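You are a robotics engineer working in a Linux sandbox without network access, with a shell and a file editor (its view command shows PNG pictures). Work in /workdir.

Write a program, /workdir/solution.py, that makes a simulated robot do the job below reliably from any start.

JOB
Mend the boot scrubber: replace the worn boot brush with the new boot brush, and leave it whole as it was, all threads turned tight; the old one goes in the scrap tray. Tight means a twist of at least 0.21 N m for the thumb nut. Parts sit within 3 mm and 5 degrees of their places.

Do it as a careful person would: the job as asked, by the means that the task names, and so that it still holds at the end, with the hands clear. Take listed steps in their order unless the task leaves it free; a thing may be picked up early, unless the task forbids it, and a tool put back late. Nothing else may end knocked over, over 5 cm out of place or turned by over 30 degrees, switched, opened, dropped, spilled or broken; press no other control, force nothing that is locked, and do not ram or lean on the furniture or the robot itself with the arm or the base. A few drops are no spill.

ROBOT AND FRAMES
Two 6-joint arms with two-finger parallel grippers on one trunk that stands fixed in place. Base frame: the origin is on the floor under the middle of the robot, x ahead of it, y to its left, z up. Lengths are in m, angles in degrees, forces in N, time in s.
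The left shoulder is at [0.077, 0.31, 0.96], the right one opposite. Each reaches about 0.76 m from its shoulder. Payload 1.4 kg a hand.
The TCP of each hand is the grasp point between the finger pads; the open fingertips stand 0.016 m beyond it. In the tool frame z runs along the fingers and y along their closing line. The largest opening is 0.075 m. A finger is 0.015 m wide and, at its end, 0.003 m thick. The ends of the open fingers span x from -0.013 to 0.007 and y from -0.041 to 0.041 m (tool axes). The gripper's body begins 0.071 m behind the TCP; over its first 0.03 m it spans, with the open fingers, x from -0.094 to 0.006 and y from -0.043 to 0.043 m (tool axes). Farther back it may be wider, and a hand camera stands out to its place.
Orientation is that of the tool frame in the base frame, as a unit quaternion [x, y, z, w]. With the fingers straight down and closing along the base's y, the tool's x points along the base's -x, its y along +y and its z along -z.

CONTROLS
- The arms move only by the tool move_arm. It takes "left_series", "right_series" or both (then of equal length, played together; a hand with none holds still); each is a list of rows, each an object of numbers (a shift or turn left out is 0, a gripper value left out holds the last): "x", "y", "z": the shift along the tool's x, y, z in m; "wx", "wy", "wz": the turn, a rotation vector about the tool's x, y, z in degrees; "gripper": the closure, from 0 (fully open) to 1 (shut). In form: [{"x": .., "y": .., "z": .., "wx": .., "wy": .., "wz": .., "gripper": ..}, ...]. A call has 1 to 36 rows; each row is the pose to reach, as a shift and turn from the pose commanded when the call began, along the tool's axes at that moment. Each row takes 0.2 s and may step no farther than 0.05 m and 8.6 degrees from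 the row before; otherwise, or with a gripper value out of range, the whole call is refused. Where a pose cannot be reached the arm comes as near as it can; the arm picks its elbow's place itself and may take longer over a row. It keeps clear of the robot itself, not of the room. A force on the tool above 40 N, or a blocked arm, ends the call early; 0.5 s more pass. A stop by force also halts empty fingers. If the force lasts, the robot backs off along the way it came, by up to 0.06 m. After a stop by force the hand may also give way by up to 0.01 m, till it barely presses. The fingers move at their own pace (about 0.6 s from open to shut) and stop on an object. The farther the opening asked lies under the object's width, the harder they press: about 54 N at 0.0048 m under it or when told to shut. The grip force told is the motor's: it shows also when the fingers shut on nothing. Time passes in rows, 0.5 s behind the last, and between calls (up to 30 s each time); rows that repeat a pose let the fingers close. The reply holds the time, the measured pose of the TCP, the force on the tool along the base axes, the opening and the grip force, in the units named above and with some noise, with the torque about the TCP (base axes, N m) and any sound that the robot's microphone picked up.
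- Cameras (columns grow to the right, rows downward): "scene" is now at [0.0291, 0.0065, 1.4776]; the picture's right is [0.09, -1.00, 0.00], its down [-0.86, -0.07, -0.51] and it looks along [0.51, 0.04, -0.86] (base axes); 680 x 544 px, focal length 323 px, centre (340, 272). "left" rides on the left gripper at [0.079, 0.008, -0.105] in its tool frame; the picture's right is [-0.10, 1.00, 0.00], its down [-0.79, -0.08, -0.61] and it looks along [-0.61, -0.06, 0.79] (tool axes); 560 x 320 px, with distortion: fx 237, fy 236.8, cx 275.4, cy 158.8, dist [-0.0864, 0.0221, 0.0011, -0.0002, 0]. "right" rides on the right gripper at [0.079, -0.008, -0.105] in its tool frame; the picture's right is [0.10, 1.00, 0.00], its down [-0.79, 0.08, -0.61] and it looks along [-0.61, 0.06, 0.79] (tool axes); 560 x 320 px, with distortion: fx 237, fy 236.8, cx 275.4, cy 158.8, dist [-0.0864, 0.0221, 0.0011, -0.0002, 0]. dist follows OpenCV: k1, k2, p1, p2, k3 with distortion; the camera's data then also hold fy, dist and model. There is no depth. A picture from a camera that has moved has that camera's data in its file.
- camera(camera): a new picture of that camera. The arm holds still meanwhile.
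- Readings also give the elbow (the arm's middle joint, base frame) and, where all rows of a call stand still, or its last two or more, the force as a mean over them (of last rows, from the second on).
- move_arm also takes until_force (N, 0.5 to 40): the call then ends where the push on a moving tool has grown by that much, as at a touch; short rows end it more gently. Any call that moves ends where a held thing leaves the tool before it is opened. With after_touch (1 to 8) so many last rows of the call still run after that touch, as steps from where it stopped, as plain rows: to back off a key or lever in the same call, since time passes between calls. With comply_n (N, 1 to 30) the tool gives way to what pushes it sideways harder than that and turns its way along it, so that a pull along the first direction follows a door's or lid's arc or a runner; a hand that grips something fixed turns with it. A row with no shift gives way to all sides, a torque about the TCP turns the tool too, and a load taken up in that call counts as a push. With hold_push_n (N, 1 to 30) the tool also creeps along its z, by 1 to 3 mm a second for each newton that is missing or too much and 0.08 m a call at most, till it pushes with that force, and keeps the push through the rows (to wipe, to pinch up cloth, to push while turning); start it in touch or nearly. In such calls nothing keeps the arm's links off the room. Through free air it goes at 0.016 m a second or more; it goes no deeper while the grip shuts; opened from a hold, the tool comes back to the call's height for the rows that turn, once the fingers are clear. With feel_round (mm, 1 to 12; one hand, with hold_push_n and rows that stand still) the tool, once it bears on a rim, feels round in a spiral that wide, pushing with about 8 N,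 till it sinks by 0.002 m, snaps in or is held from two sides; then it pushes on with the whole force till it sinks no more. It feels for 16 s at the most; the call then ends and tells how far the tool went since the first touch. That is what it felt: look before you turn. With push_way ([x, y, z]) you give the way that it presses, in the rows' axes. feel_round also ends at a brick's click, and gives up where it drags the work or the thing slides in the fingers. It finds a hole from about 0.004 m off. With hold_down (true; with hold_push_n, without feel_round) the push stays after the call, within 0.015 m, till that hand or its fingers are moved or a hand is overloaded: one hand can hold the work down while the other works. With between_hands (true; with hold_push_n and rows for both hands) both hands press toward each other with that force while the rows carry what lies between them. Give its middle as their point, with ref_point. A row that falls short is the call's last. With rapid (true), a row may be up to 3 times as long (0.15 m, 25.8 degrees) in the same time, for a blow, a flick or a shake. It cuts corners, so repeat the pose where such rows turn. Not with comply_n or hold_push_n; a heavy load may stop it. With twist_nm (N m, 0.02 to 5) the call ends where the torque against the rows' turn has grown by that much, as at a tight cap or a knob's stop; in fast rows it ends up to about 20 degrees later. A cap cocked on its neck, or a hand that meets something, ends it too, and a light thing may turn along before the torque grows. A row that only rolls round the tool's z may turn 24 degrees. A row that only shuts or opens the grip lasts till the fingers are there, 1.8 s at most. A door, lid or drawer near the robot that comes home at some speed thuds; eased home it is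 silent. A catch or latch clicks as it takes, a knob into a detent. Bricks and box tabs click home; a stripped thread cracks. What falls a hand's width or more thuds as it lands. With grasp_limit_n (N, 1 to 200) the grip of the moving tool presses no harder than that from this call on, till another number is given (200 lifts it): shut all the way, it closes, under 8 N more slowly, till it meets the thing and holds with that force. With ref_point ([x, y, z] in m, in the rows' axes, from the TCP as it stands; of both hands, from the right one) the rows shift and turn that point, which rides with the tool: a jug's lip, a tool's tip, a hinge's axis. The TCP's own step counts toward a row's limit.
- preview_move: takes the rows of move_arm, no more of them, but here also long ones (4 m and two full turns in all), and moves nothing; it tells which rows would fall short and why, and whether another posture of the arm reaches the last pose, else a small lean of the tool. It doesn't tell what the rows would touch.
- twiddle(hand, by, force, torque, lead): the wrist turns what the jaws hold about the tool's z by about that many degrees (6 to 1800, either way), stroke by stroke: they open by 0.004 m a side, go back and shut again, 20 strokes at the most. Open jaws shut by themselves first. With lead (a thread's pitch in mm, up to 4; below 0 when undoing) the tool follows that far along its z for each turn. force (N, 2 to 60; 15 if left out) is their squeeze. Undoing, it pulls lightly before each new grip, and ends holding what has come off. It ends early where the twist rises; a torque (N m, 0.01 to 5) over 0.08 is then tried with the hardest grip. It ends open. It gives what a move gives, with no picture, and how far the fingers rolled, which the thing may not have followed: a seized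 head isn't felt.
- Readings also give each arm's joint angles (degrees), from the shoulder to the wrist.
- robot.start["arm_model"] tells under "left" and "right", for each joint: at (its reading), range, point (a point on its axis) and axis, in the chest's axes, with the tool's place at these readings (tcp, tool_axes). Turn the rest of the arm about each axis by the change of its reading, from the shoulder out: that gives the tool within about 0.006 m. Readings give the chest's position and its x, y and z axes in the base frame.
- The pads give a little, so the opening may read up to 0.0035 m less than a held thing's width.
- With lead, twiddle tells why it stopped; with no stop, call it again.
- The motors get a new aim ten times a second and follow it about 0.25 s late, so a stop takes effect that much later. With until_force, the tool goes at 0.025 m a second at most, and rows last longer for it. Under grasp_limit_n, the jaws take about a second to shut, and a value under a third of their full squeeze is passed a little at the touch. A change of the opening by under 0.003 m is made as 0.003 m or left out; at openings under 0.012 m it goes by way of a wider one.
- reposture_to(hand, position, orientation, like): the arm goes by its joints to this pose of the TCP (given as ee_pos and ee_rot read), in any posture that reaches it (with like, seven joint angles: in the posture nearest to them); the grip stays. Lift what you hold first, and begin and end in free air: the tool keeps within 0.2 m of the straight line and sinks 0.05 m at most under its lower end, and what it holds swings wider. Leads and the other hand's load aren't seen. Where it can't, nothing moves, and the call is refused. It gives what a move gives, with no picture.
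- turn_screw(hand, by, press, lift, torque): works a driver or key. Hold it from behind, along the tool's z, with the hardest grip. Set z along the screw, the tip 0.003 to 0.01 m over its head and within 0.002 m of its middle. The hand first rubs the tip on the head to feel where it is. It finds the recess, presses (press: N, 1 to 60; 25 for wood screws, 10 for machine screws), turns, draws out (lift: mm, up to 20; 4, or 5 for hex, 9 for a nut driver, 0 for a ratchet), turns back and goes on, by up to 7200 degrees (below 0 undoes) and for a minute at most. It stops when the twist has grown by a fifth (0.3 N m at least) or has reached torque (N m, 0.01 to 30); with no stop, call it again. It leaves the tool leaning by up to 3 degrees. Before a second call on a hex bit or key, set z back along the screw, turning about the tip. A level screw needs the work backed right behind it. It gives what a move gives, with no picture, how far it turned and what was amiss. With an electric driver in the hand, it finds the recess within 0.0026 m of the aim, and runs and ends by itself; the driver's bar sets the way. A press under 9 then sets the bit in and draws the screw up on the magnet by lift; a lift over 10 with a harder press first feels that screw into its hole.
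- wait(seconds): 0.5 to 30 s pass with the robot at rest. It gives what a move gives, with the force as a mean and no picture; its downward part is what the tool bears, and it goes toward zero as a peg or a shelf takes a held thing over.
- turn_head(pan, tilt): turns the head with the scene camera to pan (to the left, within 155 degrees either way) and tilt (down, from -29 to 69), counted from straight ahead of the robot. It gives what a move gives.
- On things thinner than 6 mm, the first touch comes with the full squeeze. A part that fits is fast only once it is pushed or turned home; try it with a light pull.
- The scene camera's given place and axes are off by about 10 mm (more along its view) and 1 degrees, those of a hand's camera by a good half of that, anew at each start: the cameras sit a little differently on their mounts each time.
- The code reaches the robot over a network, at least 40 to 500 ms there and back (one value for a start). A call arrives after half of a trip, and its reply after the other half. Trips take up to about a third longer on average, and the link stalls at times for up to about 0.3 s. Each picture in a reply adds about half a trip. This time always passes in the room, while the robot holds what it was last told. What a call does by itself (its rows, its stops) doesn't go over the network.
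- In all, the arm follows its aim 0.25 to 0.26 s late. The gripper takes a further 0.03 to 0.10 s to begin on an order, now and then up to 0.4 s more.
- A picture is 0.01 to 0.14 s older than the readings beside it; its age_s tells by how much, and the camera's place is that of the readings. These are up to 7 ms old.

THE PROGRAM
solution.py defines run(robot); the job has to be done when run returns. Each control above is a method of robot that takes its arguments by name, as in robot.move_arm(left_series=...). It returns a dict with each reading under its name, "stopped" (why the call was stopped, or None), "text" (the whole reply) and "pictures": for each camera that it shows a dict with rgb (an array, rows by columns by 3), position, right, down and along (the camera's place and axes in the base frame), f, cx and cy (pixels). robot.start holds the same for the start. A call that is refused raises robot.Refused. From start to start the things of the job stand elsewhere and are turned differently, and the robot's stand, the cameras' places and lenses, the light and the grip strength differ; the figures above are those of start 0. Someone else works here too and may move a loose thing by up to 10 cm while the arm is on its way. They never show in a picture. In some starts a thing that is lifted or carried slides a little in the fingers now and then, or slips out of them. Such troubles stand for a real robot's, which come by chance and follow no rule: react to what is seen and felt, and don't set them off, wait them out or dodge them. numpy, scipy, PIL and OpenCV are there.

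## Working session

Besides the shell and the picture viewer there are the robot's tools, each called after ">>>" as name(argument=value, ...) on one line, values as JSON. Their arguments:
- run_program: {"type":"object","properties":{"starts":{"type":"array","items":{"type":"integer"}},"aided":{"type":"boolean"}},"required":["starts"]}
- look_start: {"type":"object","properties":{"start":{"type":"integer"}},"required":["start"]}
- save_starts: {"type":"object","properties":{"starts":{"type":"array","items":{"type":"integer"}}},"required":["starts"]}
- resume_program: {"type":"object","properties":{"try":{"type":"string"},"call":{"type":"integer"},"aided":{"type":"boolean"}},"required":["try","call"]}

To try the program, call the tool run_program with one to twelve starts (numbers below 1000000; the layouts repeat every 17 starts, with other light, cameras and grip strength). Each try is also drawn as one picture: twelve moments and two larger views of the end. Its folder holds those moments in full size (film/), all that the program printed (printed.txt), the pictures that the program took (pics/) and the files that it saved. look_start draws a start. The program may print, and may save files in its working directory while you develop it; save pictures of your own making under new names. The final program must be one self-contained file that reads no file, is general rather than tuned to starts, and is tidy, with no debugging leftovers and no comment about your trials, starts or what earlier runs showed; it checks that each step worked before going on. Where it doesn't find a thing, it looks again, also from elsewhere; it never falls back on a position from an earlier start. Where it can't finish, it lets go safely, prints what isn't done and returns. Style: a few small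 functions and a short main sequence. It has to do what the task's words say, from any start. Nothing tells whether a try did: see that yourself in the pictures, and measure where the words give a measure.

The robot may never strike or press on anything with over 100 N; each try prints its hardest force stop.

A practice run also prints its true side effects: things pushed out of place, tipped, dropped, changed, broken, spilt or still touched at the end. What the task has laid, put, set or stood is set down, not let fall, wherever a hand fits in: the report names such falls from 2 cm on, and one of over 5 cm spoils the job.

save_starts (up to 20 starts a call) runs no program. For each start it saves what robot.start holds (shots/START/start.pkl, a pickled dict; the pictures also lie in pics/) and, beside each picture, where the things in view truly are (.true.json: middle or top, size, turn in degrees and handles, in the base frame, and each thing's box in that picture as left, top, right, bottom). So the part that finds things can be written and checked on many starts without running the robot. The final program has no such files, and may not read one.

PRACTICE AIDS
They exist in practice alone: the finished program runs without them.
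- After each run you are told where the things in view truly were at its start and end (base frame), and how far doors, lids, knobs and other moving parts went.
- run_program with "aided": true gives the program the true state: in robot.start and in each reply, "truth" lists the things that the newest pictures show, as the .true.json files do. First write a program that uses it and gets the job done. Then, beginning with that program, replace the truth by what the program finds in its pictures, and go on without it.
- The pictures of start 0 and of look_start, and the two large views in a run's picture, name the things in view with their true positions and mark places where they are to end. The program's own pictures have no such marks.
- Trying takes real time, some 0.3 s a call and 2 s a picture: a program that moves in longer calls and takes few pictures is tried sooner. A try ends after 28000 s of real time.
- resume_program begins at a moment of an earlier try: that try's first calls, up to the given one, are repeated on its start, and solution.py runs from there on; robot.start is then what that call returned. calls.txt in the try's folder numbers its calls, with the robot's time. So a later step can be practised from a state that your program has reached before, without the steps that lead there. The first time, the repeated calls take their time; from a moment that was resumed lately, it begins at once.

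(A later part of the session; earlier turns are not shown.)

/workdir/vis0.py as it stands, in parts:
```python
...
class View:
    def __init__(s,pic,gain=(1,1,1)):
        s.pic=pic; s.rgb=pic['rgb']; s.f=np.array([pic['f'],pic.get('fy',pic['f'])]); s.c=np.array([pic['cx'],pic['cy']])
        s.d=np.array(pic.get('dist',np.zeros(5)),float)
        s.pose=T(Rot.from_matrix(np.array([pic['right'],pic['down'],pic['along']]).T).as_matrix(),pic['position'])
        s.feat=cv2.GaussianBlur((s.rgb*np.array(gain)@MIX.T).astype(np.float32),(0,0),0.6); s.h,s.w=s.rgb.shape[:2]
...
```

```bash
cd /workdir; mkdir -p src; cat > src/a_geom.py <<'EOF'
import cv2
import numpy as np
from numpy.linalg import inv, norm
from scipy.optimize import least_squares
from scipy.spatial import ConvexHull
from scipy.spatial.transform import Rotation


class Failed(Exception):
    """A step did not work and cannot be made good."""


# ---------------------------------------------------------------- poses (4 x 4 matrices)

def shift(x=0.0, y=0.0, z=0.0):
    pose = np.eye(4)
    pose[:3, 3] = x, y, z
    return pose


def from_vector(v):
    """Pose from a shift and a rotation vector."""
    pose = shift(*v[:3])
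    pose[:3, :3] = cv2.Rodrigues(np.array(v[3:], float))[0]
    return pose


def to_vector(pose):
    return np.r_[pose[:3, 3], Rotation.from_matrix(pose[:3, :3]).as_rotvec()]


def turn(x=0.0, y=0.0, z=0.0):
    return from_vector(np.radians([0, 0, 0, x, y, z]))


def from_axes(axes, position):
    pose = shift(*position)
    pose[:3, :3] = Rotation.from_matrix(np.transpose(axes)).as_matrix()
    return pose


def apply(pose, points):
    return np.asarray(points) @ pose[:3, :3].T + pose[:3, 3]


def yaw_of(pose):
    return np.degrees(np.arctan2(pose[1, 0], pose[0, 0]))


def tilt_of(pose):
    return np.degrees(np.arccos(np.clip(pose[2, 2], -1, 1)))


def gap(a, b):
    """Distance (m) and angle (degrees) between two poses."""
    v = to_vector(inv(a) @ b)
    return norm(v[:3]), np.degrees(norm(v[3:]))


def between(a, b, t):
    return a @ from_vector(to_vector(inv(a) @ b) * t)


DOWN = turn(y=180)  # fingers down, hand camera on the robot's side


EOF
cat > src/b_shapes.py <<'EOF'
# ---------------------------------------------------------------- shapes of the things (mm)

COLOURS = dict(red=(160, 62, 56), wood=(210, 160, 98), brass=(160, 125, 30), steel=(150, 150, 143),
               black=(55, 54, 54), mud=(75, 62, 48), straw=(195, 165, 60), grey=(135, 137, 140),
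               hand=(85, 85, 87), bench=(82, 90, 74), wall=(190, 190, 185))
OPPONENT = np.array([[1, -1, 0], [0, 1, -1], [0.1, 0.2, 0.1]])  # red-green, yellow-blue, brightness


class Part:
    """A convex piece of one colour. Only a sharp one has an outline worth fitting."""

    def __init__(self, corners_mm, colour, sharp=True):
        self.corners = np.array(corners_mm, float) / 1000
        self.faces = np.unique(ConvexHull(self.corners).equations.round(7), axis=0)
        self.colour, self.sharp = OPPONENT @ COLOURS[colour], sharp


def box(xs, ys, zs, bevel=0.0):
    signs = np.array([[i, j, k] for i in (-1, 1) for j in (-1, 1) for k in (-1, 1)])
    middle, half = np.mean([xs, ys, zs], 1), np.ptp([xs, ys, zs], axis=1) / 2
    ways = np.vstack([np.eye(3), (1 - np.eye(3)) * 0.707]) if bevel else [np.zeros(3)]
    return np.vstack([middle + signs * (half - bevel + bevel * way) for way in ways])


def drum(rings, x=0.0):
    a = np.linspace(0, 2 * np.pi, 32, endpoint=False)
    return np.vstack([np.c_[x + r * np.cos(a), r * np.sin(a), np.full(32, z)] for r, z in rings])


def hand_parts(opening, side):
    """The fingers and the gripper's body in the tool frame; the two hands mirror each other."""
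    waist = [(7.4, 5.9, -12.8), (7.4, 0.3, -12.8), (-27.5, 0.3, -12.8), (-27.5, 3.9, -12.8)]
    tip = waist + [(x, y, 11.7) for x in (7.4, -1) for y in (-0.1, 1.9)] + [(-5.3, -0.1, 15.2)]
    pieces = [(box((-4, 5.9), (-20, 34.8), (-76, -64.2)) - [0, opening * 500, 0]) * [1, -side, 1]]
    for way, shoulder, (x, y, z) in ((side, (7.4, 22.2, -52.4), (4.5, 24.1, -70.1)),
                                     (-side, (7.4, 23.4, -55.5), (7.4, 23.8, -63.2))):
        root = waist + [shoulder, (x, y, z), (x, 5, z), (-58.3, 2.7, -47.1), (-80, 5, z), (-80, y, z)]
        pieces += [(np.array(piece) + [0, opening * 500, 0]) * [1, way, 1] for piece in (tip, root)]
    return [Part(p, "hand") for p in pieces] + [Part(box((-90, 1), (-42, 42), (-100, -68)), "hand", False)]


def base_parts():
    parts = [Part(box((-160, 160), (-100, 100), (4, 18.3), 1.5), "red")]
    for s in (-1, 1):
        parts += [Part(box((-70, 70), (84.4 * s, 98.2 * s), (18, 77.9), 2), "wood"),
                  Part(box((-62, 62), (60 * s, 85 * s), (38, 76)), "black", False)]
    return parts


def frame_parts():
    corners = [(a * x, b * y, z) for x, y in ((145.4, 22), (137, 30.4))
               for a in (-1, 1) for b in (-1, 1) for z in (0.8, 2.8)]
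    return [Part(corners, "steel")] + [Part(box((74 * s, 77 * s), (-28, 28), (3, 22)), "steel", False)
                                       for s in (-1, 1)]


def nut_parts():
    return [Part(drum([(15.5, 6.7), (15.5, 16.6), (15.1, 17)]), "brass")]


def brush_parts(worn):
    return [Part(box((-95, 95), (-26, 26), (0, 18), 2), "mud" if worn else "wood"),
            Part(box((-70, 70), (-21, 21), (18, 39 if worn else 44)), "mud" if worn else "straw", not worn)]


EOF
cat > src/c_vision.py <<'EOF'
# ---------------------------------------------------------------- fitting shapes to pictures

class View:
    """A picture with its lens and the camera's pose."""

    def __init__(self, picture, balance=(1, 1, 1)):
        self.rgb = picture["rgb"]
        self.pose = from_axes([picture[k] for k in ("right", "down", "along")], picture["position"])
        self.focal = np.array([picture["f"], picture.get("fy", picture["f"])])
        self.centre = np.array([picture["cx"], picture["cy"]])
        self.lens = np.array(picture.get("dist", np.zeros(5)), float)
        colour = (self.rgb * np.array(balance) @ OPPONENT.T).astype(np.float32)
        self.colour = cv2.GaussianBlur(colour, (0, 0), 0.6)

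    def pixels(self, points):
        x, y = np.moveaxis(points[..., :2] / np.maximum(points[..., 2:], 1e-3), -1, 0)
        k1, k2, p1, p2, k3 = self.lens
        r = np.minimum(x * x + y * y, 4)
        g = 1 + r * (k1 + r * (k2 + r * k3))
        return np.stack([x * g + 2 * p1 * x * y + p2 * (r + 2 * x * x),
                         y * g + 2 * p2 * x * y + p1 * (r + 2 * y * y)], -1) * self.focal + self.centre

    def shows(self, points, margin=4):
        uv = self.pixels(points)
        return ((uv > margin) & (uv < np.array(self.rgb.shape[1::-1]) - margin - 1)).all(-1) & (points[..., 2] > 0.02)

    def sample(self, uv):
        return cv2.remap(self.colour, uv.astype(np.float32), None, cv2.INTER_LINEAR, borderMode=cv2.BORDER_REPLICATE)


def depth_to(part, pose, rays):
    """How far each ray from the camera goes before it enters the part (infinite if it misses)."""
    normals = part.faces[:, :3] @ pose[:3, :3].T
    slope = rays @ normals.T
    reach = (normals @ pose[:3, 3] - part.faces[:, 3]) / np.where(slope == 0, 1e-12, slope)
    enter, leave = np.where(slope < 0, reach, -np.inf).max(1), np.where(slope >= 0, reach, np.inf).min(1)
    return np.where((enter < leave) & (leave > 0), enter, np.inf)


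def outline(part, pose, step):
    """Points on the part's outline (its own frame), step radians apart, with outward normals (camera frame)."""
    points = apply(pose, part.corners)
    face = part.faces[np.argmax(part.faces @ inv(pose)[:, 3]), :3]
    towards = -pose[:3, :3] @ face
    if (points @ towards).min() <= 0:
        return np.zeros((0, 6))
    flat = points @ np.linalg.svd([towards])[2][1:].T / (points @ towards)[:, None]
    i = cv2.convexHull((flat * 1000).astype(np.float32), returnPoints=False)[:, 0]
    j = np.roll(i, -1)
    normals = np.cross(points[i], points[j])
    length = norm(normals, axis=1) / norm(points[i], axis=1) / norm(points[j], axis=1)
    ends = np.cumsum(length)
    at = np.arange(step / 2, ends[-1], step)
    k = np.searchsorted(ends, at)
    t = ((ends[k] - at) / length[k])[:, None]
    normals = normals[k] / norm(normals[k], axis=1, keepdims=True)
    return np.c_[part.corners[i[k]] * t + part.corners[j[k]] * (1 - t),
                 -normals * np.sign(normals @ points.mean(0))[:, None]]


def visible_edges(view, parts, pose, others, ground):
    """Outline points that nothing hides, their normals in the picture and the colour step expected there."""
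    pixel = 1 / view.focal[0]
    rims = [outline(p, pose, 4 * pixel) if p.sharp else np.zeros((0, 6)) for p in parts]
    owner = np.repeat(np.arange(len(parts)), [len(r) for r in rims])
    rims = np.vstack(rims)
    seen = view.shows(apply(pose, rims[:, :3]))
    local, outward, owner = rims[seen, :3], rims[seen, 3:], owner[seen]
    points = apply(pose, local)
    rays = points / norm(points, axis=1, keepdims=True)
    scene = [(p, pose) for p in parts] + others
    inside, outside = (np.array([depth_to(p, m, rays + s * 2 * pixel * outward) for p, m in scene]) for s in (-1, 1))
    colours = np.array([p.colour for p, _ in scene])
    behind = np.where(np.isfinite(outside.min(0))[:, None], colours[outside.argmin(0)], OPPONENT @ COLOURS[ground])
    step = colours[owner] - behind
    keep = ((inside.argmin(0) == owner) & np.isfinite(inside.min(0))
            & (outside.min(0) > norm(points, axis=1) - 0.004) & (norm(step, axis=1) > 20))
    uv = view.pixels(points)
    normal = (view.pixels(points + 1e-4 * np.cross(outward, rays)) - uv)[:, ::-1] * [1, -1]
    normal *= np.sign(((view.pixels(points + 1e-4 * outward) - uv) * normal).sum(1, keepdims=True))
    return local[keep], normal[keep] / norm(normal[keep], axis=1, keepdims=True), step[keep]


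def match_edges(view, uv, normal, step, reach):
    """Search along each normal for the expected colour step: where it is, and how clear."""
    along = np.arange(-reach - 1, reach + 1.01, 0.5)
    lines = uv[:, None] + along[:, None] * normal[:, None]
    colour = np.mean([view.sample(lines + side * normal[:, None, ::-1] * [1, -1]) for side in (-1.5, 0, 1.5)], 0)
    change = (colour[:, :-4] - colour[:, 4:]) / norm(step, axis=1)[:, None, None]
    like = (change * step[:, None]).sum(2) / norm(step, axis=1)[:, None]
    unlike = np.sqrt(np.maximum((change ** 2).sum(2) - like ** 2, 0))
    left, middle, right, along = like[:, :-2], like[:, 1:-1], like[:, 2:], along[3:-3]
    score = np.minimum(like - unlike / 2, 0.35)[:, 1:-1] * (1 - 0.4 * (along / reach) ** 2)
    score = np.where((middle >= left) & (middle > right), score, -1)
    best = np.arange(len(uv)), score.argmax(1)
    fine = (left - right)[best] / np.minimum((left + right - 2 * middle)[best], -1e-6) / 4
    return uv + (along[best[1]] + np.clip(fine, -0.5, 0.5))[:, None] * normal, np.clip((score[best] - 0.06) / 0.15, 0, 1)


def fit_outline(view, parts, guess, spread, others=(), reach=12, ground="bench"):
    """Pose of the parts in the camera's frame, near guess, and the share of their outline that was found.

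    spread is the doubt about guess, in mm and degrees along the parts' own axes."""
    prior = np.diag(np.r_[np.array(spread[:3]) / 1000, np.radians(spread[3:])] ** -2.0)
    pose, nudges = guess, [from_vector(e) for e in np.eye(6) * 1e-5]
    for reach in np.r_[np.geomspace(reach, 3, 3 + int(reach / 5)), 3]:
        local, normal, step = visible_edges(view, parts, pose, list(others), ground)
        if len(local) < 10:
            return guess, 0.0
        found, clear = match_edges(view, view.pixels(apply(pose, local)), normal, step, reach)

        def misses(at):
            return ((view.pixels(apply(at, local)) - found) * normal).sum(1)

        for scale in np.maximum(0.6, reach / np.array([2, 4, 6, 8])):
            miss = misses(pose)
            slope = np.array([misses(pose @ nudge) - miss for nudge in nudges]) * 1e5
            weighted = slope * clear / (scale ** 2 + miss ** 2) / 4
            pull = weighted @ miss + prior @ to_vector(inv(guess) @ pose)
            pose = pose @ from_vector(-np.linalg.solve(weighted @ slope.T + prior, pull))
    DEBUG("fit", view, view.pixels(apply(pose, local)), (clear > 0.2) & (abs(misses(pose)) < 1.2))
    return pose, np.mean((clear > 0.2) & (abs(misses(pose)) < 1.2))


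EOF
cat > src/d_arm.py <<'EOF'
# ---------------------------------------------------------------- the arms

JOINTS = [0, 1, 3, 4, 5, 6]  # the third of the seven readings is a blank
STICKING = np.radians([0.3, 0.65, 0.65, 0.45, 0.3, 0.45])  # how far a moving joint trails its command
FULL_OPENING = 0.075


class Arm:
    """One arm. Poses are true tool poses: the joint readings corrected by what its camera has shown."""

    def __init__(self, robot, name):
        self.robot, self.name, self.side = robot, name, 1 if name == "left" else -1
        model, chest = robot.start["arm_model"][name], np.array(robot.start["chest position"])
        self.zero, self.limits = np.radians(model["at"])[JOINTS], np.radians(model["range"])[JOINTS]
        self.points, self.axes = np.array(model["point"])[JOINTS] + chest, np.array(model["axis"])[JOINTS]
        self.axes /= norm(self.axes, axis=1, keepdims=True)
        self.tool = from_axes(model["tool_axes"], model["tcp"] + chest)
        self.offsets, self.balance = np.zeros(6), np.ones(3)
        self.read(robot.start)
        self.aim = self.joints
        self.mount = inv(self.forward(self.joints)[0]) @ View(robot.start["pictures"][name]).pose

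    def forward(self, joints):
        """Tool pose and Jacobian."""
        pose, axes, points = np.eye(4), [], []
        for axis, point, angle in zip(self.axes, self.points, joints - self.zero):
            axes.append(pose[:3, :3] @ axis)
            points.append(apply(pose, point))
            pose = pose @ from_vector(np.r_[point, axis * angle]) @ shift(*-point)
        pose = pose @ self.tool
        return pose, np.c_[np.cross(axes, pose[:3, 3] - points), axes].T

    def inverse(self, goal, joints):
        """Joint angles for a tool pose, limits aside, or None if the arm is too short."""
        for _ in range(25):
            pose, jacobian = self.forward(joints)
            miss = np.r_[goal[:3, 3] - pose[:3, 3], cv2.Rodrigues(goal[:3, :3] @ pose[:3, :3].T)[0][:, 0]]
            if abs(miss).max() < 1e-5:
                return joints
            step = np.linalg.solve(jacobian.T @ jacobian + 1e-6 * np.eye(6), jacobian.T @ miss)
            joints = joints + step * min(1, 0.5 / abs(step).max())
        return None

    def solve(self, goal):
        """The joint readings at which the tool is truly at goal, or None."""
        azimuth = np.arctan2(*(goal[:2, 3] - self.points[0, :2])[::-1])
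        roll = (np.radians(yaw_of(goal @ DOWN)) - azimuth + np.pi) % (2 * np.pi) - np.pi
        joints = self.inverse(goal, np.array([azimuth * self.axes[0, 2], 0.6, 1.2, 1.1, np.pi / 2, roll * self.side]))
        return None if joints is None else joints - self.offsets

    def slack(self, *goals):
        """Degrees left to the nearest joint limit over these poses; negative if one is out of reach."""
        worst = np.inf
        for goal in goals:
            joints = self.solve(goal)
            if joints is None:
                return -90.0
            worst = min(worst, np.degrees(np.minimum(joints - self.limits[:, 0], self.limits[:, 1] - joints).min()))
        return worst

    def read(self, reply):
        self.reply, self.opening = reply, reply[self.name + "_gripper_width"]
        self.force = np.array(reply[self.name + "_ft_force"])
        told = from_axes(Rotation.from_quat(reply[self.name + "_ee_rot"]).as_matrix().T, reply[self.name + "_ee_pos"])
        rough = np.radians(reply[self.name + "_joint angles"])[JOINTS]
        fine = self.inverse(told, rough)
        self.joints = rough if fine is None else rough + np.clip(fine - rough, -0.005, 0.005)

    @property
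    def pose(self):
        return self.forward(self.joints + self.offsets)[0]

    def send(self, postures, closures=None, **options):
        """Play joint postures as rows of one call. True if they ran to the end."""
        start, rows = inv(self.forward(self.aim)[0]), []
        for k, joints in enumerate(postures):
            v = to_vector(start @ self.forward(joints)[0])
            rows.append(dict(zip(("x", "y", "z", "wx", "wy", "wz"), np.r_[v[:3], np.degrees(v[3:])].tolist())))
            if closures is not None:
                rows[-1]["gripper"] = float(closures[k])
        self.read(self.robot.move_arm(**{self.name + "_series": rows}, **options))
        whole = not self.reply["stopped"] and "out of reach" not in self.reply["text"]
        led = {"hold_push_n", "comply_n"} & set(options)
        self.aim = postures[-1] if whole and not led else self.joints
        DEBUG("move", self, options, len(rows))
        return whole

    def travel(self, waypoints, pace=1.0, **options):
        """Go through joint waypoints, aiming past the last by what friction holds back."""
        lead = STICKING * np.clip((waypoints[-1] - ([self.joints] + waypoints)[-2]) / 0.002, -1, 1)
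        postures = [self.aim]
        for joints in waypoints[:-1] + [waypoints[-1] + lead]:
            joints, start = np.clip(joints, self.limits[:, 0] + 0.006, self.limits[:, 1] - 0.006), postures[-1]
            poses = [self.forward(start + (joints - start) * t)[0] for t in np.linspace(0, 1, 5)]
            rows = int(np.ceil(max(max(d / 0.035, a / 7) for d, a in map(gap, poses, poses[1:])) * 4 / pace + 1e-6))
            postures += [start + (joints - start) * (k + 1) / rows for k in range(rows)]
        return all(self.send(postures[k:k + 36], **options) for k in range(1, len(postures), 36))

    def line(self, goal, pace=0.5, **options):
        """Move the tool straight to goal."""
        start = self.pose
        distance, angle = gap(start, goal)
        count = int(max(distance / 0.02, angle / 10)) + 1
        waypoints = [self.solve(between(start, goal, (k + 1) / count)) for k in range(count)]
        if any(joints is None for joints in waypoints):
            raise Failed("a place is out of reach")
        return self.travel(waypoints, pace, **options)

    def settle(self, goal, within=0.0007):
        """Creep up on goal till the readings say that the tool is there."""
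        wanted = self.solve(goal)
        for _ in range(8):
            distance, angle = gap(self.pose, goal)
            if distance < within and angle < 0.6:
                return True
            miss, trail = wanted - self.joints, self.aim - self.joints
            lead = np.sign(miss) * np.clip(trail * np.sign(miss), 0.5 * STICKING, 2.5 * STICKING)
            aim = np.where(abs(miss) > np.radians(0.06), wanted + lead, self.aim)
            aim = np.clip(aim, self.limits[:, 0] + 0.002, self.limits[:, 1] - 0.002)
            if gap(self.forward(aim)[0], self.forward(self.aim)[0])[0] > 0.02:
                self.line(goal)
            else:
                self.send([aim])
        return False

    def grip(self, opening, force=200):
        """Open or shut the fingers; returns the opening reached."""
        self.send([self.aim] * 2, [1 - opening / FULL_OPENING] * 2, grasp_limit_n=force)
        return self.opening

    def snap(self):
        view = View(self.robot.camera(camera=self.name)["pictures"][self.name], self.balance)
        view.pose = self.pose @ self.mount
        return view

    def parts_in_view(self):
        return [(part, inv(self.mount)) for part in hand_parts(self.opening, self.side)]


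EOF
cat > dev.py <<'EOF'
"""development helpers: join the sources, log to files"""
import glob,pickle,os,cv2,numpy as np
def source(): return ''.join(open(f).read() for f in sorted(glob.glob('/workdir/src/*.py')))
N=[0]; LOGF=[None]; FITS=[]
def log(*a):
    if LOGF[0] is None: LOGF[0]=open('dbg.txt','a')
    with np.printoptions(precision=2,suppress=True,linewidth=200):
        print(*a,file=LOGF[0],flush=True)
def overlay(view,uv,ok,s=2):
    im=cv2.resize(view.rgb[:,:,::-1],None,fx=s,fy=s,interpolation=cv2.INTER_CUBIC)
    for p,o in zip(uv,ok):
        cv2.circle(im,tuple((((p+0.5)*s-0.5)*16).astype(int)),16,(0,255,0) if o else (255,0,255),-1,cv2.LINE_AA,4)
    return im
SAVE=[True]
def DEBUG(kind,*a):
    if kind=='fit':
        FITS.append(a); del FITS[:-40]
        if SAVE[0]:
            N[0]+=1; os.makedirs('fits',exist_ok=True); cv2.imwrite('fits/%03d.jpg'%N[0],overlay(*a)); log('   fit',N[0],round(float(np.mean(a[2])),2),len(a[2]))
    elif kind=='move':
        arm,opt,n=a; r=arm.reply
        ex=[l for l in r['text'].split('\n') if not l.startswith(('left_','right_','time','chest','head','left joints','right joints'))]
        log('  t%.1f'%r['time_s'],arm.name[0],'n',n,arm.pose[:3,3]*1000,'F',arm.force,'Tz',r[arm.name+'_ft_torque'][2],'w',round(arm.opening*1000,1),'g',r[arm.name+'_grip_force'],opt or '',*ex)
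    else: log(kind,*a)
def load(g):
    g['DEBUG']=DEBUG; g['log']=log
    exec(compile(source(),'joined','exec'),g)
EOF
cat > solution.py <<'EOF'
import sys; sys.path.insert(0,'/workdir')
import dev,pickle; dev.load(globals())
def away(arm):
    return shift(0.40,0.3*arm.side,1.15)@turn(y=-80)@DOWN
def home(arm): return shift(0.27,0.3*arm.side,1.0)@DOWN
def cal_fingers(arm):
    arm.travel([arm.solve(home(arm)),arm.solve(away(arm))])
    for opening in (0.075,0.02,0.075):
        arm.grip(opening); view=arm.snap()
        cam,q=fit_outline(view,[p for p in hand_parts(arm.opening,arm.side)],inv(arm.mount),(5,5,5,.5,.5,.5),reach=24 if opening==0.075 else 6,ground='wall')
        log('mount',q,to_vector(inv(arm.mount)@inv(cam))*1000); arm.mount=inv(cam)
    arm.travel([arm.solve(home(arm))])
def assembly():
    out=[]
    for parts,M in ((base_parts(),np.eye(4)),(frame_parts(),shift(z=.037)),(nut_parts(),shift(.125,0,.04)),(nut_parts(),shift(-.125,0,.04)),(brush_parts(True)[1:],shift(z=.019))):
        for p in parts:
            n=Part(apply(M,p.corners)*1000,'red',p.sharp); n.colour=p.colour; out.append(n)
    return out
def see(arm,B,parts,reach=12,spread=(20,20,20,6,6,6)):
    view=arm.snap(); M,q=fit_outline(view,parts,inv(view.pose)@B,spread,arm.parts_in_view(),reach)
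    return M,q,view
def calibrate(arm,B,parts):
    obs=[]; B0=B
    for u,v,z,lean,roll in ((.08,-.06,.16,15,0),(.16,-.02,.14,15,-50),(.10,-.03,.14,35,25),(.125,0,.11,10,-25)):
        p=apply(B,[-u*arm.side,v,z]); az=np.degrees(np.arctan2(*(p[:2]-arm.points[0,:2])[::-1]))
        while True:
            G=shift(*p)@turn(z=az)@turn(y=-lean)@turn(z=roll*arm.side)@DOWN
            if arm.slack(G)>3: break
            lean+=5
        arm.travel([arm.solve(G)])
        M,q,view=see(arm,B,parts,30 if not obs else 16)
        obs.append((arm.joints,arm.mount@M))
        def res(x):
            Bx=B0@from_vector(x[6:])
            return np.r_[np.ravel([to_vector(inv(S)@inv(arm.forward(j+x[:6])[0])@Bx)/([.001]*3+[.004]*3) for j,S in obs]),x[:6]/.03,x[6:]/[.02,.02,.002,.001,.001,.03]]
        r=least_squares(res,np.zeros(12)); arm.offsets=r.x[:6]; B=B0@from_vector(r.x[6:])
        log('cal',q,np.degrees(arm.offsets),r.x[6:]*1000,np.abs(r.fun[:-12]).max())
    return B
def run(robot):
    A={h:Arm(robot,h) for h in('left','right')}
    S=[t for t in robot.start['truth'] if t['name']=='scrubber base'][0]
    B=shift(*S['centre'][:2],.78)@turn(z=S['yaw']); parts=assembly()
    for a in A.values(): cal_fingers(a)
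    arm=A['left']; B=calibrate(arm,B,parts)
    for z in(.085,.07):
        p=apply(B,[-.125,0,z]); az=np.degrees(np.arctan2(*(p[:2]-arm.points[0,:2])[::-1]))
        G=shift(*p)@turn(z=az)@DOWN
        arm.line(G); arm.settle(G)
        M,q,view=see(arm,B,parts,6,(3,3,3,1,1,1)); log('B change',to_vector(inv(B)@view.pose@M)*1000); B=view.pose@M
    arm.grip(.045)
    G=shift(*apply(B,[-.125,0,.060]))@turn(z=az)@DOWN
    arm.line(G); arm.settle(G); arm.snap()
    arm.grip(0,15); M,q,view=see(arm,B,parts,6,(3,3,3,1,1,1)); log('B change',to_vector(inv(B)@view.pose@M)*1000)
    pickle.dump({h:(a.mount,a.offsets,B) for h,a in A.items()},open('state.pkl','wb'))
    for k in range(4):
        r=robot.twiddle(hand='left',by=-1080,force=15,lead=-1.25); arm.read(r); arm.aim=arm.joints; DEBUG('move',arm,{},0)
        r=robot.camera(camera='left'); log([t for t in r['truth'] if 'nut' in t['name'] or 'base' in t['name']])
        if 'off' in arm.reply['text']: break
    arm.line(shift(z=.04)@arm.pose); r=robot.camera(camera='left'); log([t for t in r['truth'] if 'nut' in t['name'] or 'base' in t['name']])
EOF
```

```text
(no output)
```

>>> run_program(starts=[10], aided=true)

```text
start 10: the program ran to its end; ended at 163 s after 59 calls; force stops 0; side effects: none; picture: runs/005_start10/film.png
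truly, at the start (base frame, m): scrubber base middle [0.368, 0.094, 0.819], turned -93.0 degrees; new boot brush middle [0.36, 0.354, 0.802], turned 12.0 degrees; scraper frame middle [0.368, 0.094, 0.828], turned -93.0 degrees; thumb nut middle [0.375, 0.218, 0.828], turned -93.0 degrees; thumb nut middle [0.361, -0.031, 0.828], turned -93.0 degrees; worn boot brush middle [0.368, 0.094, 0.818], turned -93.0 degrees; scrap top [0.365, -0.188, 0.784], turned -93.0 degrees; scrap tray middle [0.365, -0.188, 0.795], turned -93.0 degrees; middle bench drawer middle [0.406, 0.32, 0.662], slid to 0.0 (shut 0.0, open 0.33); scrubber leaflet middle [0.634, 0.021, 0.913], turned -92.0 degrees; right bench drawer middle [0.406, -0.187, 0.662], slid to 0.0 (shut 0.0, open 0.33); olive duster middle [0.606, 0.434, 0.793], its own corners [[0.668, 0.496, 0.781], [0.55, 0.475, 0.782], [0.549, 0.404, 0.782], [0.67, 0.398, 0.782]], 36% lying open
truly, at the end (base frame, m): scrubber base middle [0.368, 0.094, 0.819], turned -93.0 degrees; new boot brush middle [0.36, 0.354, 0.802], turned 12.0 degrees; scraper frame middle [0.369, 0.093, 0.828], turned -93.0 degrees; thumb nut middle [0.375, 0.218, 0.829], turned -3.0 degrees; thumb nut middle [0.361, -0.031, 0.828], turned -93.0 degrees; worn boot brush middle [0.368, 0.094, 0.818], turned -93.0 degrees; scrap top [0.365, -0.188, 0.784], turned -93.0 degrees; middle bench drawer middle [0.406, 0.32, 0.662], slid to 0.0 (shut 0.0, open 0.33); scrap tray middle [0.365, -0.188, 0.795], turned -93.0 degrees; olive duster middle [0.606, 0.434, 0.793], its own corners [[0.668, 0.496, 0.781], [0.55, 0.475, 0.782], [0.549, 0.404, 0.782], [0.67, 0.398, 0.782]], 36% lying open; scrubber leaflet middle [0.634, 0.021, 0.913], turned -92.0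 degrees; sole brush middle [0.55, -0.38, 0.797], turned -70.0 degrees; right bench drawer middle [0.406, -0.187, 0.662], slid to 0.0 (shut 0.0, open 0.33); tie of the olive duster middle [0.705, 0.43, 0.782]; school shoe middle [0.621, 0.575, 0.815], turned 4.0 degrees; left small cupboard door middle [0.774, 0.159, 1.002], turned to 0.0 degrees (shut 0.0, open 112.0)
truly, parts that move: middle bench drawer slides from 0 (shut) to 330 (open) mm: 0 at the start, 0 to 0 on the way, 0 at the end; right bench drawer slides from 0 (shut) to 330 (open) mm: 0 at the start, 0 to 0 on the way, 0 at the end; left small cupboard door turns from 0 (shut) to 112 (open) degrees: 0 at the start, 0 to 0 on the way, 0 at the end
```

```bash
cd /workdir; cut -c1-700 $(ls -d runs/* | tail -1)/dbg.txt
```

```text
  t3.6 l n 15 [ 398.4  300.3 1148.6] F [1.9 0.5 1.9] Tz -0.06 w 74.9 g 0.1 
  t4.6 l n 2 [ 398.6  300.4 1149.3] F [2.3 1.1 2.6] Tz 0.0 w 74.9 g 0.2 {'grasp_limit_n': 200}
   fit 1 0.92 168
mount 0.9166666666666666 [ 4.7   3.72 -7.66  1.52 10.48 -0.83]
  t6.3 l n 2 [ 398.1  300.3 1149.3] F [1.6 0.6 1.3] Tz -0.02 w 20.5 g 0.1 {'grasp_limit_n': 200}
   fit 2 0.99 135
mount 0.9925925925925926 [-0.65  0.61  1.02  1.72  4.76  0.99]
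  t7.9 l n 2 [ 398.4  300.1 1149.5] F [-0.4  0.6  0.1] Tz -0.02 w 74.9 g 0.0 {'grasp_limit_n': 200}
   fit 3 0.92 167
mount 0.9221556886227545 [ 0.33 -0.55 -1.06 -1.04 -2.57 -1.81]
  t11.1 l n 12 [ 269.9  300.8 1000. ] F [-3.9  0.3 -2.9] Tz 0.02 w 74.9 g 0.2 
  t15.9 r n 21 [ 399.  -298.5 1151. ] F [3.3 0.6 4.1] Tz -0.04 w 74.9 g 0.0 
  t16.9 r n 2 [ 399.3 -298.6 1150. ] F [1.7 1.5 2.5] Tz -0.05 w 74.9 g 0.0 {'grasp_limit_n': 200}
   fit 4 0.91 171
mount 0.9064327485380117 [ 3.22 -1.07 -2.16 -1.45  2.97 -6.33]
  t18.6 r n 2 [ 399.2 -298.9 1150. ] F [1.5 0.8 1.4] Tz 0.01 w 19.8 g 0.0 {'grasp_limit_n': 200}
   fit 5 0.96 147
mount 0.9591836734693877 [-0.01  0.62  1.36  0.25  0.25  0.41]
  t20.2 r n 2 [ 399.  -299.2 1150. ] F [1.9 0.8 2.1] Tz -0.02 w 74.9 g 0.0 {'grasp_limit_n': 200}
   fit 6 0.92 171
mount 0.9239766081871345 [-0.49 -0.65 -1.34 -0.6   2.78 -2.36]
  t23.4 r n 12 [ 269.  -300.5  999.7] F [-1.5  1.1 -2. ] Tz -0.07 w 74.9 g 0.2 
  t25.0 l n 5 [310.6 173.9 941.5] F [-0.7  0.5  1.9] Tz -0.01 w 74.9 g 0.0 
   fit 7 0.8 301
cal 0.7973421926910299 [ 0.37  0.28  0.15  1.39  0.89 -0.71] [ 1.53 -3.85 -0.38  0.03 -0.04  9.16] 0.14529938166143527
  t26.9 l n 5 [352.61 253.66 917.25] F [-3.8 -0.5  0.4] Tz 0.01 w 74.9 g 0.1 
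   fit 8 0.96 190
cal 0.9631578947368421 [ 0.55 -0.94  1.21  1.59  0.85 -0.25] [-0.27 -9.03 -0.34 -0.06 -0.01 13.28] 0.7945149091927312
  t29.8 l n 10 [331.41 195.93 919.1 ] F [3.1 0.  2.1] Tz -0.03 w 74.9 g 0.1 
   fit 9 0.71 179
cal 0.7094972067039106 [-0.3  -1.01  1.24  1.67  0.43 -1.99] [-2.93 -9.99 -0.08 -0.08 -0.06 -2.99] 1.82589877705025
  t32.3 l n 8 [364.81 222.23 890.79] F [-0.1  0.4 -0.4] Tz 0.04 w 74.9 g 0.1 
   fit 10 0.88 246
cal 0.8780487804878049 [-0.32 -0.84  1.05  1.65  0.41 -1.95] [-2.6  -9.26  0.2  -0.12 -0.13 -3.56] 1.9999191389366426
  t35.0 l n 9 [366.03 222.31 866.34] F [-3.5  0.  -0.5] Tz -0.03 w 74.9 g 0.1 
  t35.9 l n 1 [366.84 221.7  865.34] F [-1.8  1.  -0.1] Tz 0.0 w 74.9 g 0.0 
  t36.7 l n 1 [366.17 220.43 865.22] F [ 3.1 -1.5  1.2] Tz 0.03 w 74.9 g 0.1 
  t37.5 l n 1 [364.75 222.4  863.67] F [ 3.5 -1.   0.3] Tz 0.04 w 74.9 g 0.0 
  t38.3 l n 1 [365.83 221.81 866.05] F [ 1.3 -0.5 -1.2] Tz 0.0 w 74.9 g 0.0 
  t39.1 l n 1 [366.53 221.81 865.64] F [-0.3 -0.4  0. ] Tz 0.0 w 74.9 g 0.0 
  t40.0 l n 1 [366.16 221.25 865.78] F [-2.5  0.8 -0.6] Tz 0.03 w 74.9 g 0.0 
  t40.8 l n 1 [365.84 221.71 865.7 ] F [-3.9  0.7  0.4] Tz 0.02 w 74.9 g 0.0 
   fit 11 0.88 224
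B change [-0.61 -1.52  1.32 -6.93 -3.55 -0.39]
  t42.0 l n 2 [364.41 222.8  851.77] F [ 0.8 -1.1  1.3] Tz 0.0 w 74.9 g 0.0 
  t42.8 l n 1 [364.02 222.98 849.95] F [-3.3  0.6 -0.7] Tz -0.02 w 74.9 g 0.1 
  t43.7 l n 1 [365.03 222.51 850.53] F [-1.1  0.6 -0.1] Tz 0.0 w 74.9 g 0.1 
   fit 12 0.82 218
B change [-0.27  0.43  0.06  3.82  2.05 -0.64]
  t45.1 l n 2 [365.12 222.99 850.53] F [-1.1  0.1 -1.3] Tz 0.01 w 45.1 g 0.1 {'grasp_limit_n': 200}
  t45.9 l n 1 [364.81 222.31 843.18] F [ 1.1 -0.8  1.5] Tz 0.02 w 45.1 g 0.1 
  t46.7 l n 1 [362.84 222.8  839.  ] F [-3.6  1.   0.5] Tz -0.03 w 45.1 g 0.2 
  t47.6 l n 1 [365.33 222.4  840.02] F [ 2.9 -1.7 -1.2] Tz 0.03 w 45.1 g 0.0 
  t48.4 l n 1 [366.31 222.5  841.71] F [ 2.6 -0.6 -0.8] Tz 0.02 w 45.1 g 0.1 
  t49.2 l n 1 [365.1  222.6  842.52] F [ 5.6 -1.7 -0.3] Tz -0.03 w 45.1 g 0.1 
  t50.0 l n 1 [364.2  223.85 841.77] F [-4.4  0.6 -0.5] Tz -0.03 w 45.1 g 0.0 
  t50.9 l n 1 [364.63 221.91 840.78] F [ 0.2 -0.3  0.5] Tz -0.02 w 45.1 g 0.0 
  t51.7 l n 1 [365.41 222.98 841.07] F [ 0.6 -0.1  0.3] Tz 0.0 w 45.1 g 0.0 
  t53.9 l n 2 [365.3  222.79 841.07] F [1.2 0.6 0.7] Tz 0.03 w 31.4 g 16.1 {'grasp_limit_n': 15}
   fit 13 0.73 169
B change [ 0.13 -0.86  1.05  0.67  3.89  2.14]
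  t92.7 l n 0 [362.43 226.73 837.1 ] F [ 1.7 -0.8 -0.6] Tz -0.06 w 32.3 g 16.7  fingers rolled: -103.0 strokes: 5 stopped: the arm has no room for the strokes
[{'name': 'scrubber base', 'centre': [0.368, 0.094, 0.819], 'size': [0.32, 0.2, 0.078], 'yaw': -93.0, 'tilt': 0, 'foot_top_z': [0.78, 0.858]}, {'name': 'thumb nut', 'centre': [0.375, 0.218, 0.829], 'size': [0.03, 0.03, 0.017], 'yaw': -6.0, 'tilt': 0, 'foot_top_z': [0.82, 0.837]}, {'name': 'thumb nut', 'centre': [0.361, -0.031, 0.828], 'size': [0.03, 0.03, 0.017], 'yaw': -93.0, 'tilt': 0, 'foot_top_z': [0.82, 0.837]}]
  t120.8 l n 0 [361.4  229.23 837.24] F [ 3.1 -0.6  1.2] Tz -0.06 w 31.4 g 13.3  fingers rolled: -3.0 strokes: 3 stopped: the arm has no room for the strokes
[{'name': 'scrubber base', 'centre': [0.368, 0.094, 0.819], 'size': [0.32, 0.2, 0.078], 'yaw': -93.0, 'tilt': 0, 'foot_top_z': [0.78, 0.858]}, {'name': 'thumb nut', 'centre': [0.375, 0.218, 0.829], 'size': [0.03, 0.03, 0.017], 'yaw': -3.0, 'tilt': 0, 'foot_top_z': [0.82, 0.837]}, {'name': 'thumb nut', 'centre': [0.361, -0.031, 0.828], 'size': [0.03, 0.03, 0.017], 'yaw': -93.0, 'tilt': 0, 'foot_top_z': [0.82, 0.837]}]
  t159.1 l n 0 [341.71 248.16 828.98] F [0.2 0.9 0.7] Tz -0.02 w 0.0 g 0.1  fingers rolled: -1.0 strokes: 1 stopped: the grip shut on nothing
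[{'name': 'scrubber base', 'centre': [0.368, 0.094, 0.819], 'size': [0.32, 0.2, 0.078], 'yaw': -93.0, 'tilt': 0, 'foot_top_z': [0.78, 0.858]}, {'name': 'thumb nut', 'centre': [0.375, 0.218, 0.829], 'size': [0.03, 0.03, 0.017], 'yaw': -3.0, 'tilt': 0, 'foot_top_z': [0.82, 0.837]}, {'name': 'thumb nut', 'centre': [0.361, -0.031, 0.828], 'size': [0.03, 0.03, 0.017], 'yaw': -93.0, 'tilt': 0, 'foot_top_z': [0.82, 0.837]}]
  t161.4 l n 0 [341.71 248.16 828.98] F [-0.7  0.   1.6] Tz 0.0 w 0.0 g 0.1  fingers rolled: 0.0 strokes: 0 stopped: the jaws are shut, and hold nothing
[{'name': 'scrubber base', 'centre': [0.368, 0.094, 0.819], 'size': [0.32, 0.2, 0.078], 'yaw': -93.0, 'tilt': 0, 'foot_top_z': [0.78, 0.858]}, {'name': 'thumb nut', 'centre': [0.375, 0.218, 0.829], 'size': [0.03, 0.03, 0.017], 'yaw': -3.0, 'tilt': 0, 'foot_top_z': [0.82, 0.837]}, {'name': 'thumb nut', 'centre': [0.361, -0.031, 0.828], 'size': [0.03, 0.03, 0.017], 'yaw': -93.0, 'tilt': 0, 'foot_top_z': [0.82, 0.837]}]
  t163.0 l n 4 [342.78 248.63 867.79] F [-0.6  0.4 -2.4] Tz 0.02 w 0.0 g 0.0 
[{'name': 'scrubber base', 'centre': [0.368, 0.094, 0.819], 'size': [0.32, 0.2, 0.078], 'yaw': -93.0, 'tilt': 0, 'foot_top_z': [0.78, 0.858]}, {'name': 'thumb nut', 'centre': [0.375, 0.218, 0.829], 'size': [0.03, 0.03, 0.017], 'yaw': -3.0, 'tilt': 0, 'foot_top_z': [0.82, 0.837]}, {'name': 'thumb nut', 'centre': [0.361, -0.031, 0.828], 'size': [0.03, 0.03, 0.017], 'yaw': -93.0, 'tilt': 0, 'foot_top_z': [0.82, 0.837]}]
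```

```bash
cd /workdir; cp solution.py exp1.py; python3 - <<'EOF'
s=open('/workdir/solution.py').read()
s=s[:s.index('def run(')]+'''
def run(robot):
    arm=Arm(robot,'left'); rng=np.random.default_rng(0); L=[]
    G=shift(.42,.2,.92)@turn(z=-20)@turn(y=-10)@DOWN
    arm.travel([arm.solve(home(arm))]); arm.travel([arm.solve(G)]); q0=arm.solve(G)
    def go(tag,P):
        a,j=arm.aim,arm.joints; arm.send(P); L.append((tag,a,j,arm.aim,arm.joints,arm.force))
    for k in range(4): go('still',[arm.aim])
    d=np.zeros(6)
    for k in range(60):
        d=np.where(rng.random(6)<0.35,rng.choice([-1,1],6),np.sign(d))*rng.uniform(0.05,0.6,6)
        d=np.where(abs(arm.aim-q0)>0.04,-np.sign(arm.aim-q0)*abs(d),d)
        go('step',[arm.aim+np.radians(d)])
    for k in range(16):
        q=q0+np.radians(rng.normal(0,1,6)); w=np.radians([.6,1.2,-1.2,1,.6,1])
        go('dither',[q+w*a for a in ([1.5,-1.2,1,-.8,.6,-.4,.2,0] if k%2 else [1.2,1.2,-.9,-.9,.6,.6,-.3,-.3,0])])
    pickle.dump(L,open('log.pkl','wb'))
'''
open('/workdir/solution.py','w').write(s)
EOF
```

```text
(no output)
```

>>> run_program(starts=[10,3,7])

```text
start 10: the program ran to its end; ended at 93 s after 82 calls; force stops 0; side effects: none; picture: runs/006_start10/film.png
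truly, at the start (base frame, m): scrubber base middle [0.368, 0.094, 0.819], turned -93.0 degrees; new boot brush middle [0.36, 0.354, 0.802], turned 12.0 degrees; scraper frame middle [0.368, 0.094, 0.828], turned -93.0 degrees; thumb nut middle [0.375, 0.218, 0.828], turned -93.0 degrees; thumb nut middle [0.361, -0.031, 0.828], turned -93.0 degrees; worn boot brush middle [0.368, 0.094, 0.818], turned -93.0 degrees; scrap top [0.365, -0.188, 0.784], turned -93.0 degrees; scrap tray middle [0.365, -0.188, 0.795], turned -93.0 degrees; middle bench drawer middle [0.406, 0.32, 0.662], slid to 0.0 (shut 0.0, open 0.33); scrubber leaflet middle [0.634, 0.021, 0.913], turned -92.0 degrees; right bench drawer middle [0.406, -0.187, 0.662], slid to 0.0 (shut 0.0, open 0.33); olive duster middle [0.606, 0.434, 0.793], its own corners [[0.668, 0.496, 0.781], [0.55, 0.475, 0.782], [0.549, 0.404, 0.782], [0.67, 0.398, 0.782]], 36% lying open
truly, at the end (base frame, m): scrubber base middle [0.368, 0.094, 0.819], turned -93.0 degrees; new boot brush middle [0.36, 0.354, 0.802], turned 12.0 degrees; scraper frame middle [0.368, 0.094, 0.828], turned -93.0 degrees; thumb nut middle [0.375, 0.218, 0.828], turned -93.0 degrees; thumb nut middle [0.361, -0.031, 0.828], turned -93.0 degrees; worn boot brush middle [0.368, 0.094, 0.818], turned -93.0 degrees; scrap top [0.365, -0.188, 0.784], turned -93.0 degrees; scrubber leaflet middle [0.634, 0.021, 0.913], turned -92.0 degrees; middle bench drawer middle [0.406, 0.32, 0.662], slid to 0.0 (shut 0.0, open 0.33); scrap tray middle [0.365, -0.188, 0.795], turned -93.0 degrees; olive duster middle [0.606, 0.434, 0.793], its own corners [[0.668, 0.496, 0.781], [0.55, 0.475, 0.782], [0.549, 0.404, 0.782], [0.67, 0.398, 0.782]], 36%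 lying open; left small cupboard door middle [0.774, 0.159, 1.002], turned to 0.0 degrees (shut 0.0, open 112.0); tie of the olive duster middle [0.705, 0.43, 0.782]; right bench drawer middle [0.406, -0.187, 0.662], slid to 0.0 (shut 0.0, open 0.33); dark shoe brush middle [0.78, 0.43, 0.799], turned -84.0 degrees; school shoe middle [0.621, 0.575, 0.815], turned 4.0 degrees
truly, parts that move: middle bench drawer slides from 0 (shut) to 330 (open) mm: 0 at the start, 0 to 0 on the way, 0 at the end; right bench drawer slides from 0 (shut) to 330 (open) mm: 0 at the start, 0 to 0 on the way, 0 at the end; left small cupboard door turns from 0 (shut) to 112 (open) degrees: 0 at the start, 0 to 0 on the way, 0 at the end

start 3: the program ran to its end; ended at 91 s after 82 calls; force stops 0; side effects: none; picture: runs/006_start3/film.png
truly, at the start (base frame, m): scrubber base middle [0.452, 0.017, 0.819], turned -87.0 degrees; new boot brush middle [0.511, 0.273, 0.802], turned 10.0 degrees; scraper frame middle [0.452, 0.017, 0.828], turned -87.0 degrees; thumb nut middle [0.444, 0.142, 0.828], turned -87.0 degrees; thumb nut middle [0.459, -0.108, 0.828], turned -87.0 degrees; worn boot brush middle [0.452, 0.017, 0.818], turned -87.0 degrees; scrap top [0.432, -0.292, 0.784], turned -89.0 degrees; scrap tray middle [0.432, -0.292, 0.795], turned -89.0 degrees; right bench drawer middle [0.456, -0.237, 0.662], slid to 0.0 (shut 0.0, open 0.33); scrubber leaflet middle [0.69, -0.092, 0.913], turned -87.0 degrees; middle bench drawer middle [0.456, 0.27, 0.662], slid to 0.0 (shut 0.0, open 0.33)
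truly, at the end (base frame, m): scrubber base middle [0.452, 0.017, 0.819], turned -87.0 degrees; new boot brush middle [0.511, 0.273, 0.802], turned 10.0 degrees; scraper frame middle [0.452, 0.017, 0.828], turned -87.0 degrees; thumb nut middle [0.444, 0.142, 0.828], turned -87.0 degrees; thumb nut middle [0.459, -0.108, 0.828], turned -87.0 degrees; worn boot brush middle [0.452, 0.017, 0.818], turned -87.0 degrees; scrap top [0.432, -0.292, 0.784], turned -89.0 degrees; middle bench drawer middle [0.456, 0.27, 0.662], slid to 0.0 (shut 0.0, open 0.33); olive duster middle [0.656, 0.384, 0.793], its own corners [[0.718, 0.446, 0.781], [0.599, 0.425, 0.782], [0.599, 0.354, 0.782], [0.72, 0.348, 0.782]], 36% lying open; scrap tray middle [0.432, -0.292, 0.795], turned -89.0 degrees; scrubber leaflet middle [0.69, -0.092, 0.913], turned -87.0 degrees; tie of the olive duster middle [0.755, 0.38, 0.782]; left small cupboard door middle [0.824, 0.109, 1.002], turned to 0.0 degrees (shut 0.0, open 112.0); right bench drawer middle [0.456, -0.237, 0.662], slid to 0.0 (shut 0.0, open 0.33); school shoe middle [0.671, 0.525, 0.815], turned 4.0 degrees
truly, parts that move: right bench drawer slides from 0 (shut) to 330 (open) mm: 0 at the start, 0 to 0 on the way, 0 at the end; middle bench drawer slides from 0 (shut) to 330 (open) mm: 0 at the start, 0 to 0 on the way, 0 at the end; left small cupboard door turns from 0 (shut) to 112 (open) degrees: 0 at the start, 0 to 0 on the way, 0 at the end

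start 7: the program ran to its end; ended at 121 s after 82 calls; force stops 0; side effects: none; picture: runs/006_start7/film.png
truly, at the start (base frame, m): scrubber base middle [0.452, 0.057, 0.819], turned -84.0 degrees; new boot brush middle [0.506, 0.345, 0.802], turned 76.0 degrees; scraper frame middle [0.452, 0.057, 0.828], turned -84.0 degrees; thumb nut middle [0.438, 0.181, 0.828], turned -84.0 degrees; thumb nut middle [0.465, -0.068, 0.828], turned -84.0 degrees; worn boot brush middle [0.452, 0.057, 0.818], turned -84.0 degrees; scrap top [0.415, -0.213, 0.784], turned -88.0 degrees; scrap tray middle [0.415, -0.213, 0.795], turned -88.0 degrees; middle bench drawer middle [0.456, 0.37, 0.662], slid to 0.0 (shut 0.0, open 0.33); right bench drawer middle [0.456, -0.137, 0.662], slid to 0.0 (shut 0.0, open 0.33); scrubber leaflet middle [0.685, -0.027, 0.913], turned -90.0 degrees
truly, at the end (base frame, m): scrubber base middle [0.452, 0.057, 0.819], turned -84.0 degrees; new boot brush middle [0.506, 0.345, 0.802], turned 76.0 degrees; scraper frame middle [0.452, 0.057, 0.828], turned -84.0 degrees; thumb nut middle [0.438, 0.181, 0.828], turned -84.0 degrees; thumb nut middle [0.465, -0.068, 0.828], turned -84.0 degrees; worn boot brush middle [0.452, 0.057, 0.818], turned -84.0 degrees; scrap top [0.415, -0.213, 0.784], turned -88.0 degrees; middle bench drawer middle [0.456, 0.37, 0.662], slid to 0.0 (shut 0.0, open 0.33); scrap tray middle [0.415, -0.213, 0.795], turned -88.0 degrees; scrubber leaflet middle [0.685, -0.027, 0.913], turned -90.0 degrees; olive duster middle [0.656, 0.484, 0.793], its own corners [[0.718, 0.546, 0.781], [0.6, 0.525, 0.782], [0.599, 0.454, 0.782], [0.72, 0.448, 0.782]], 36% lying open; left small cupboard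 door middle [0.824, 0.209, 1.002], turned to 0.0 degrees (shut 0.0, open 112.0); right bench drawer middle [0.456, -0.137, 0.662], slid to 0.0 (shut 0.0, open 0.33)
truly, parts that move: middle bench drawer slides from 0 (shut) to 330 (open) mm: 0 at the start, 0 to 0 on the way, 0 at the end; right bench drawer slides from 0 (shut) to 330 (open) mm: 0 at the start, 0 to 0 on the way, 0 at the end; left small cupboard door turns from 0 (shut) to 112 (open) degrees: 0 at the start, 0 to 0 on the way, 0 at the end
```

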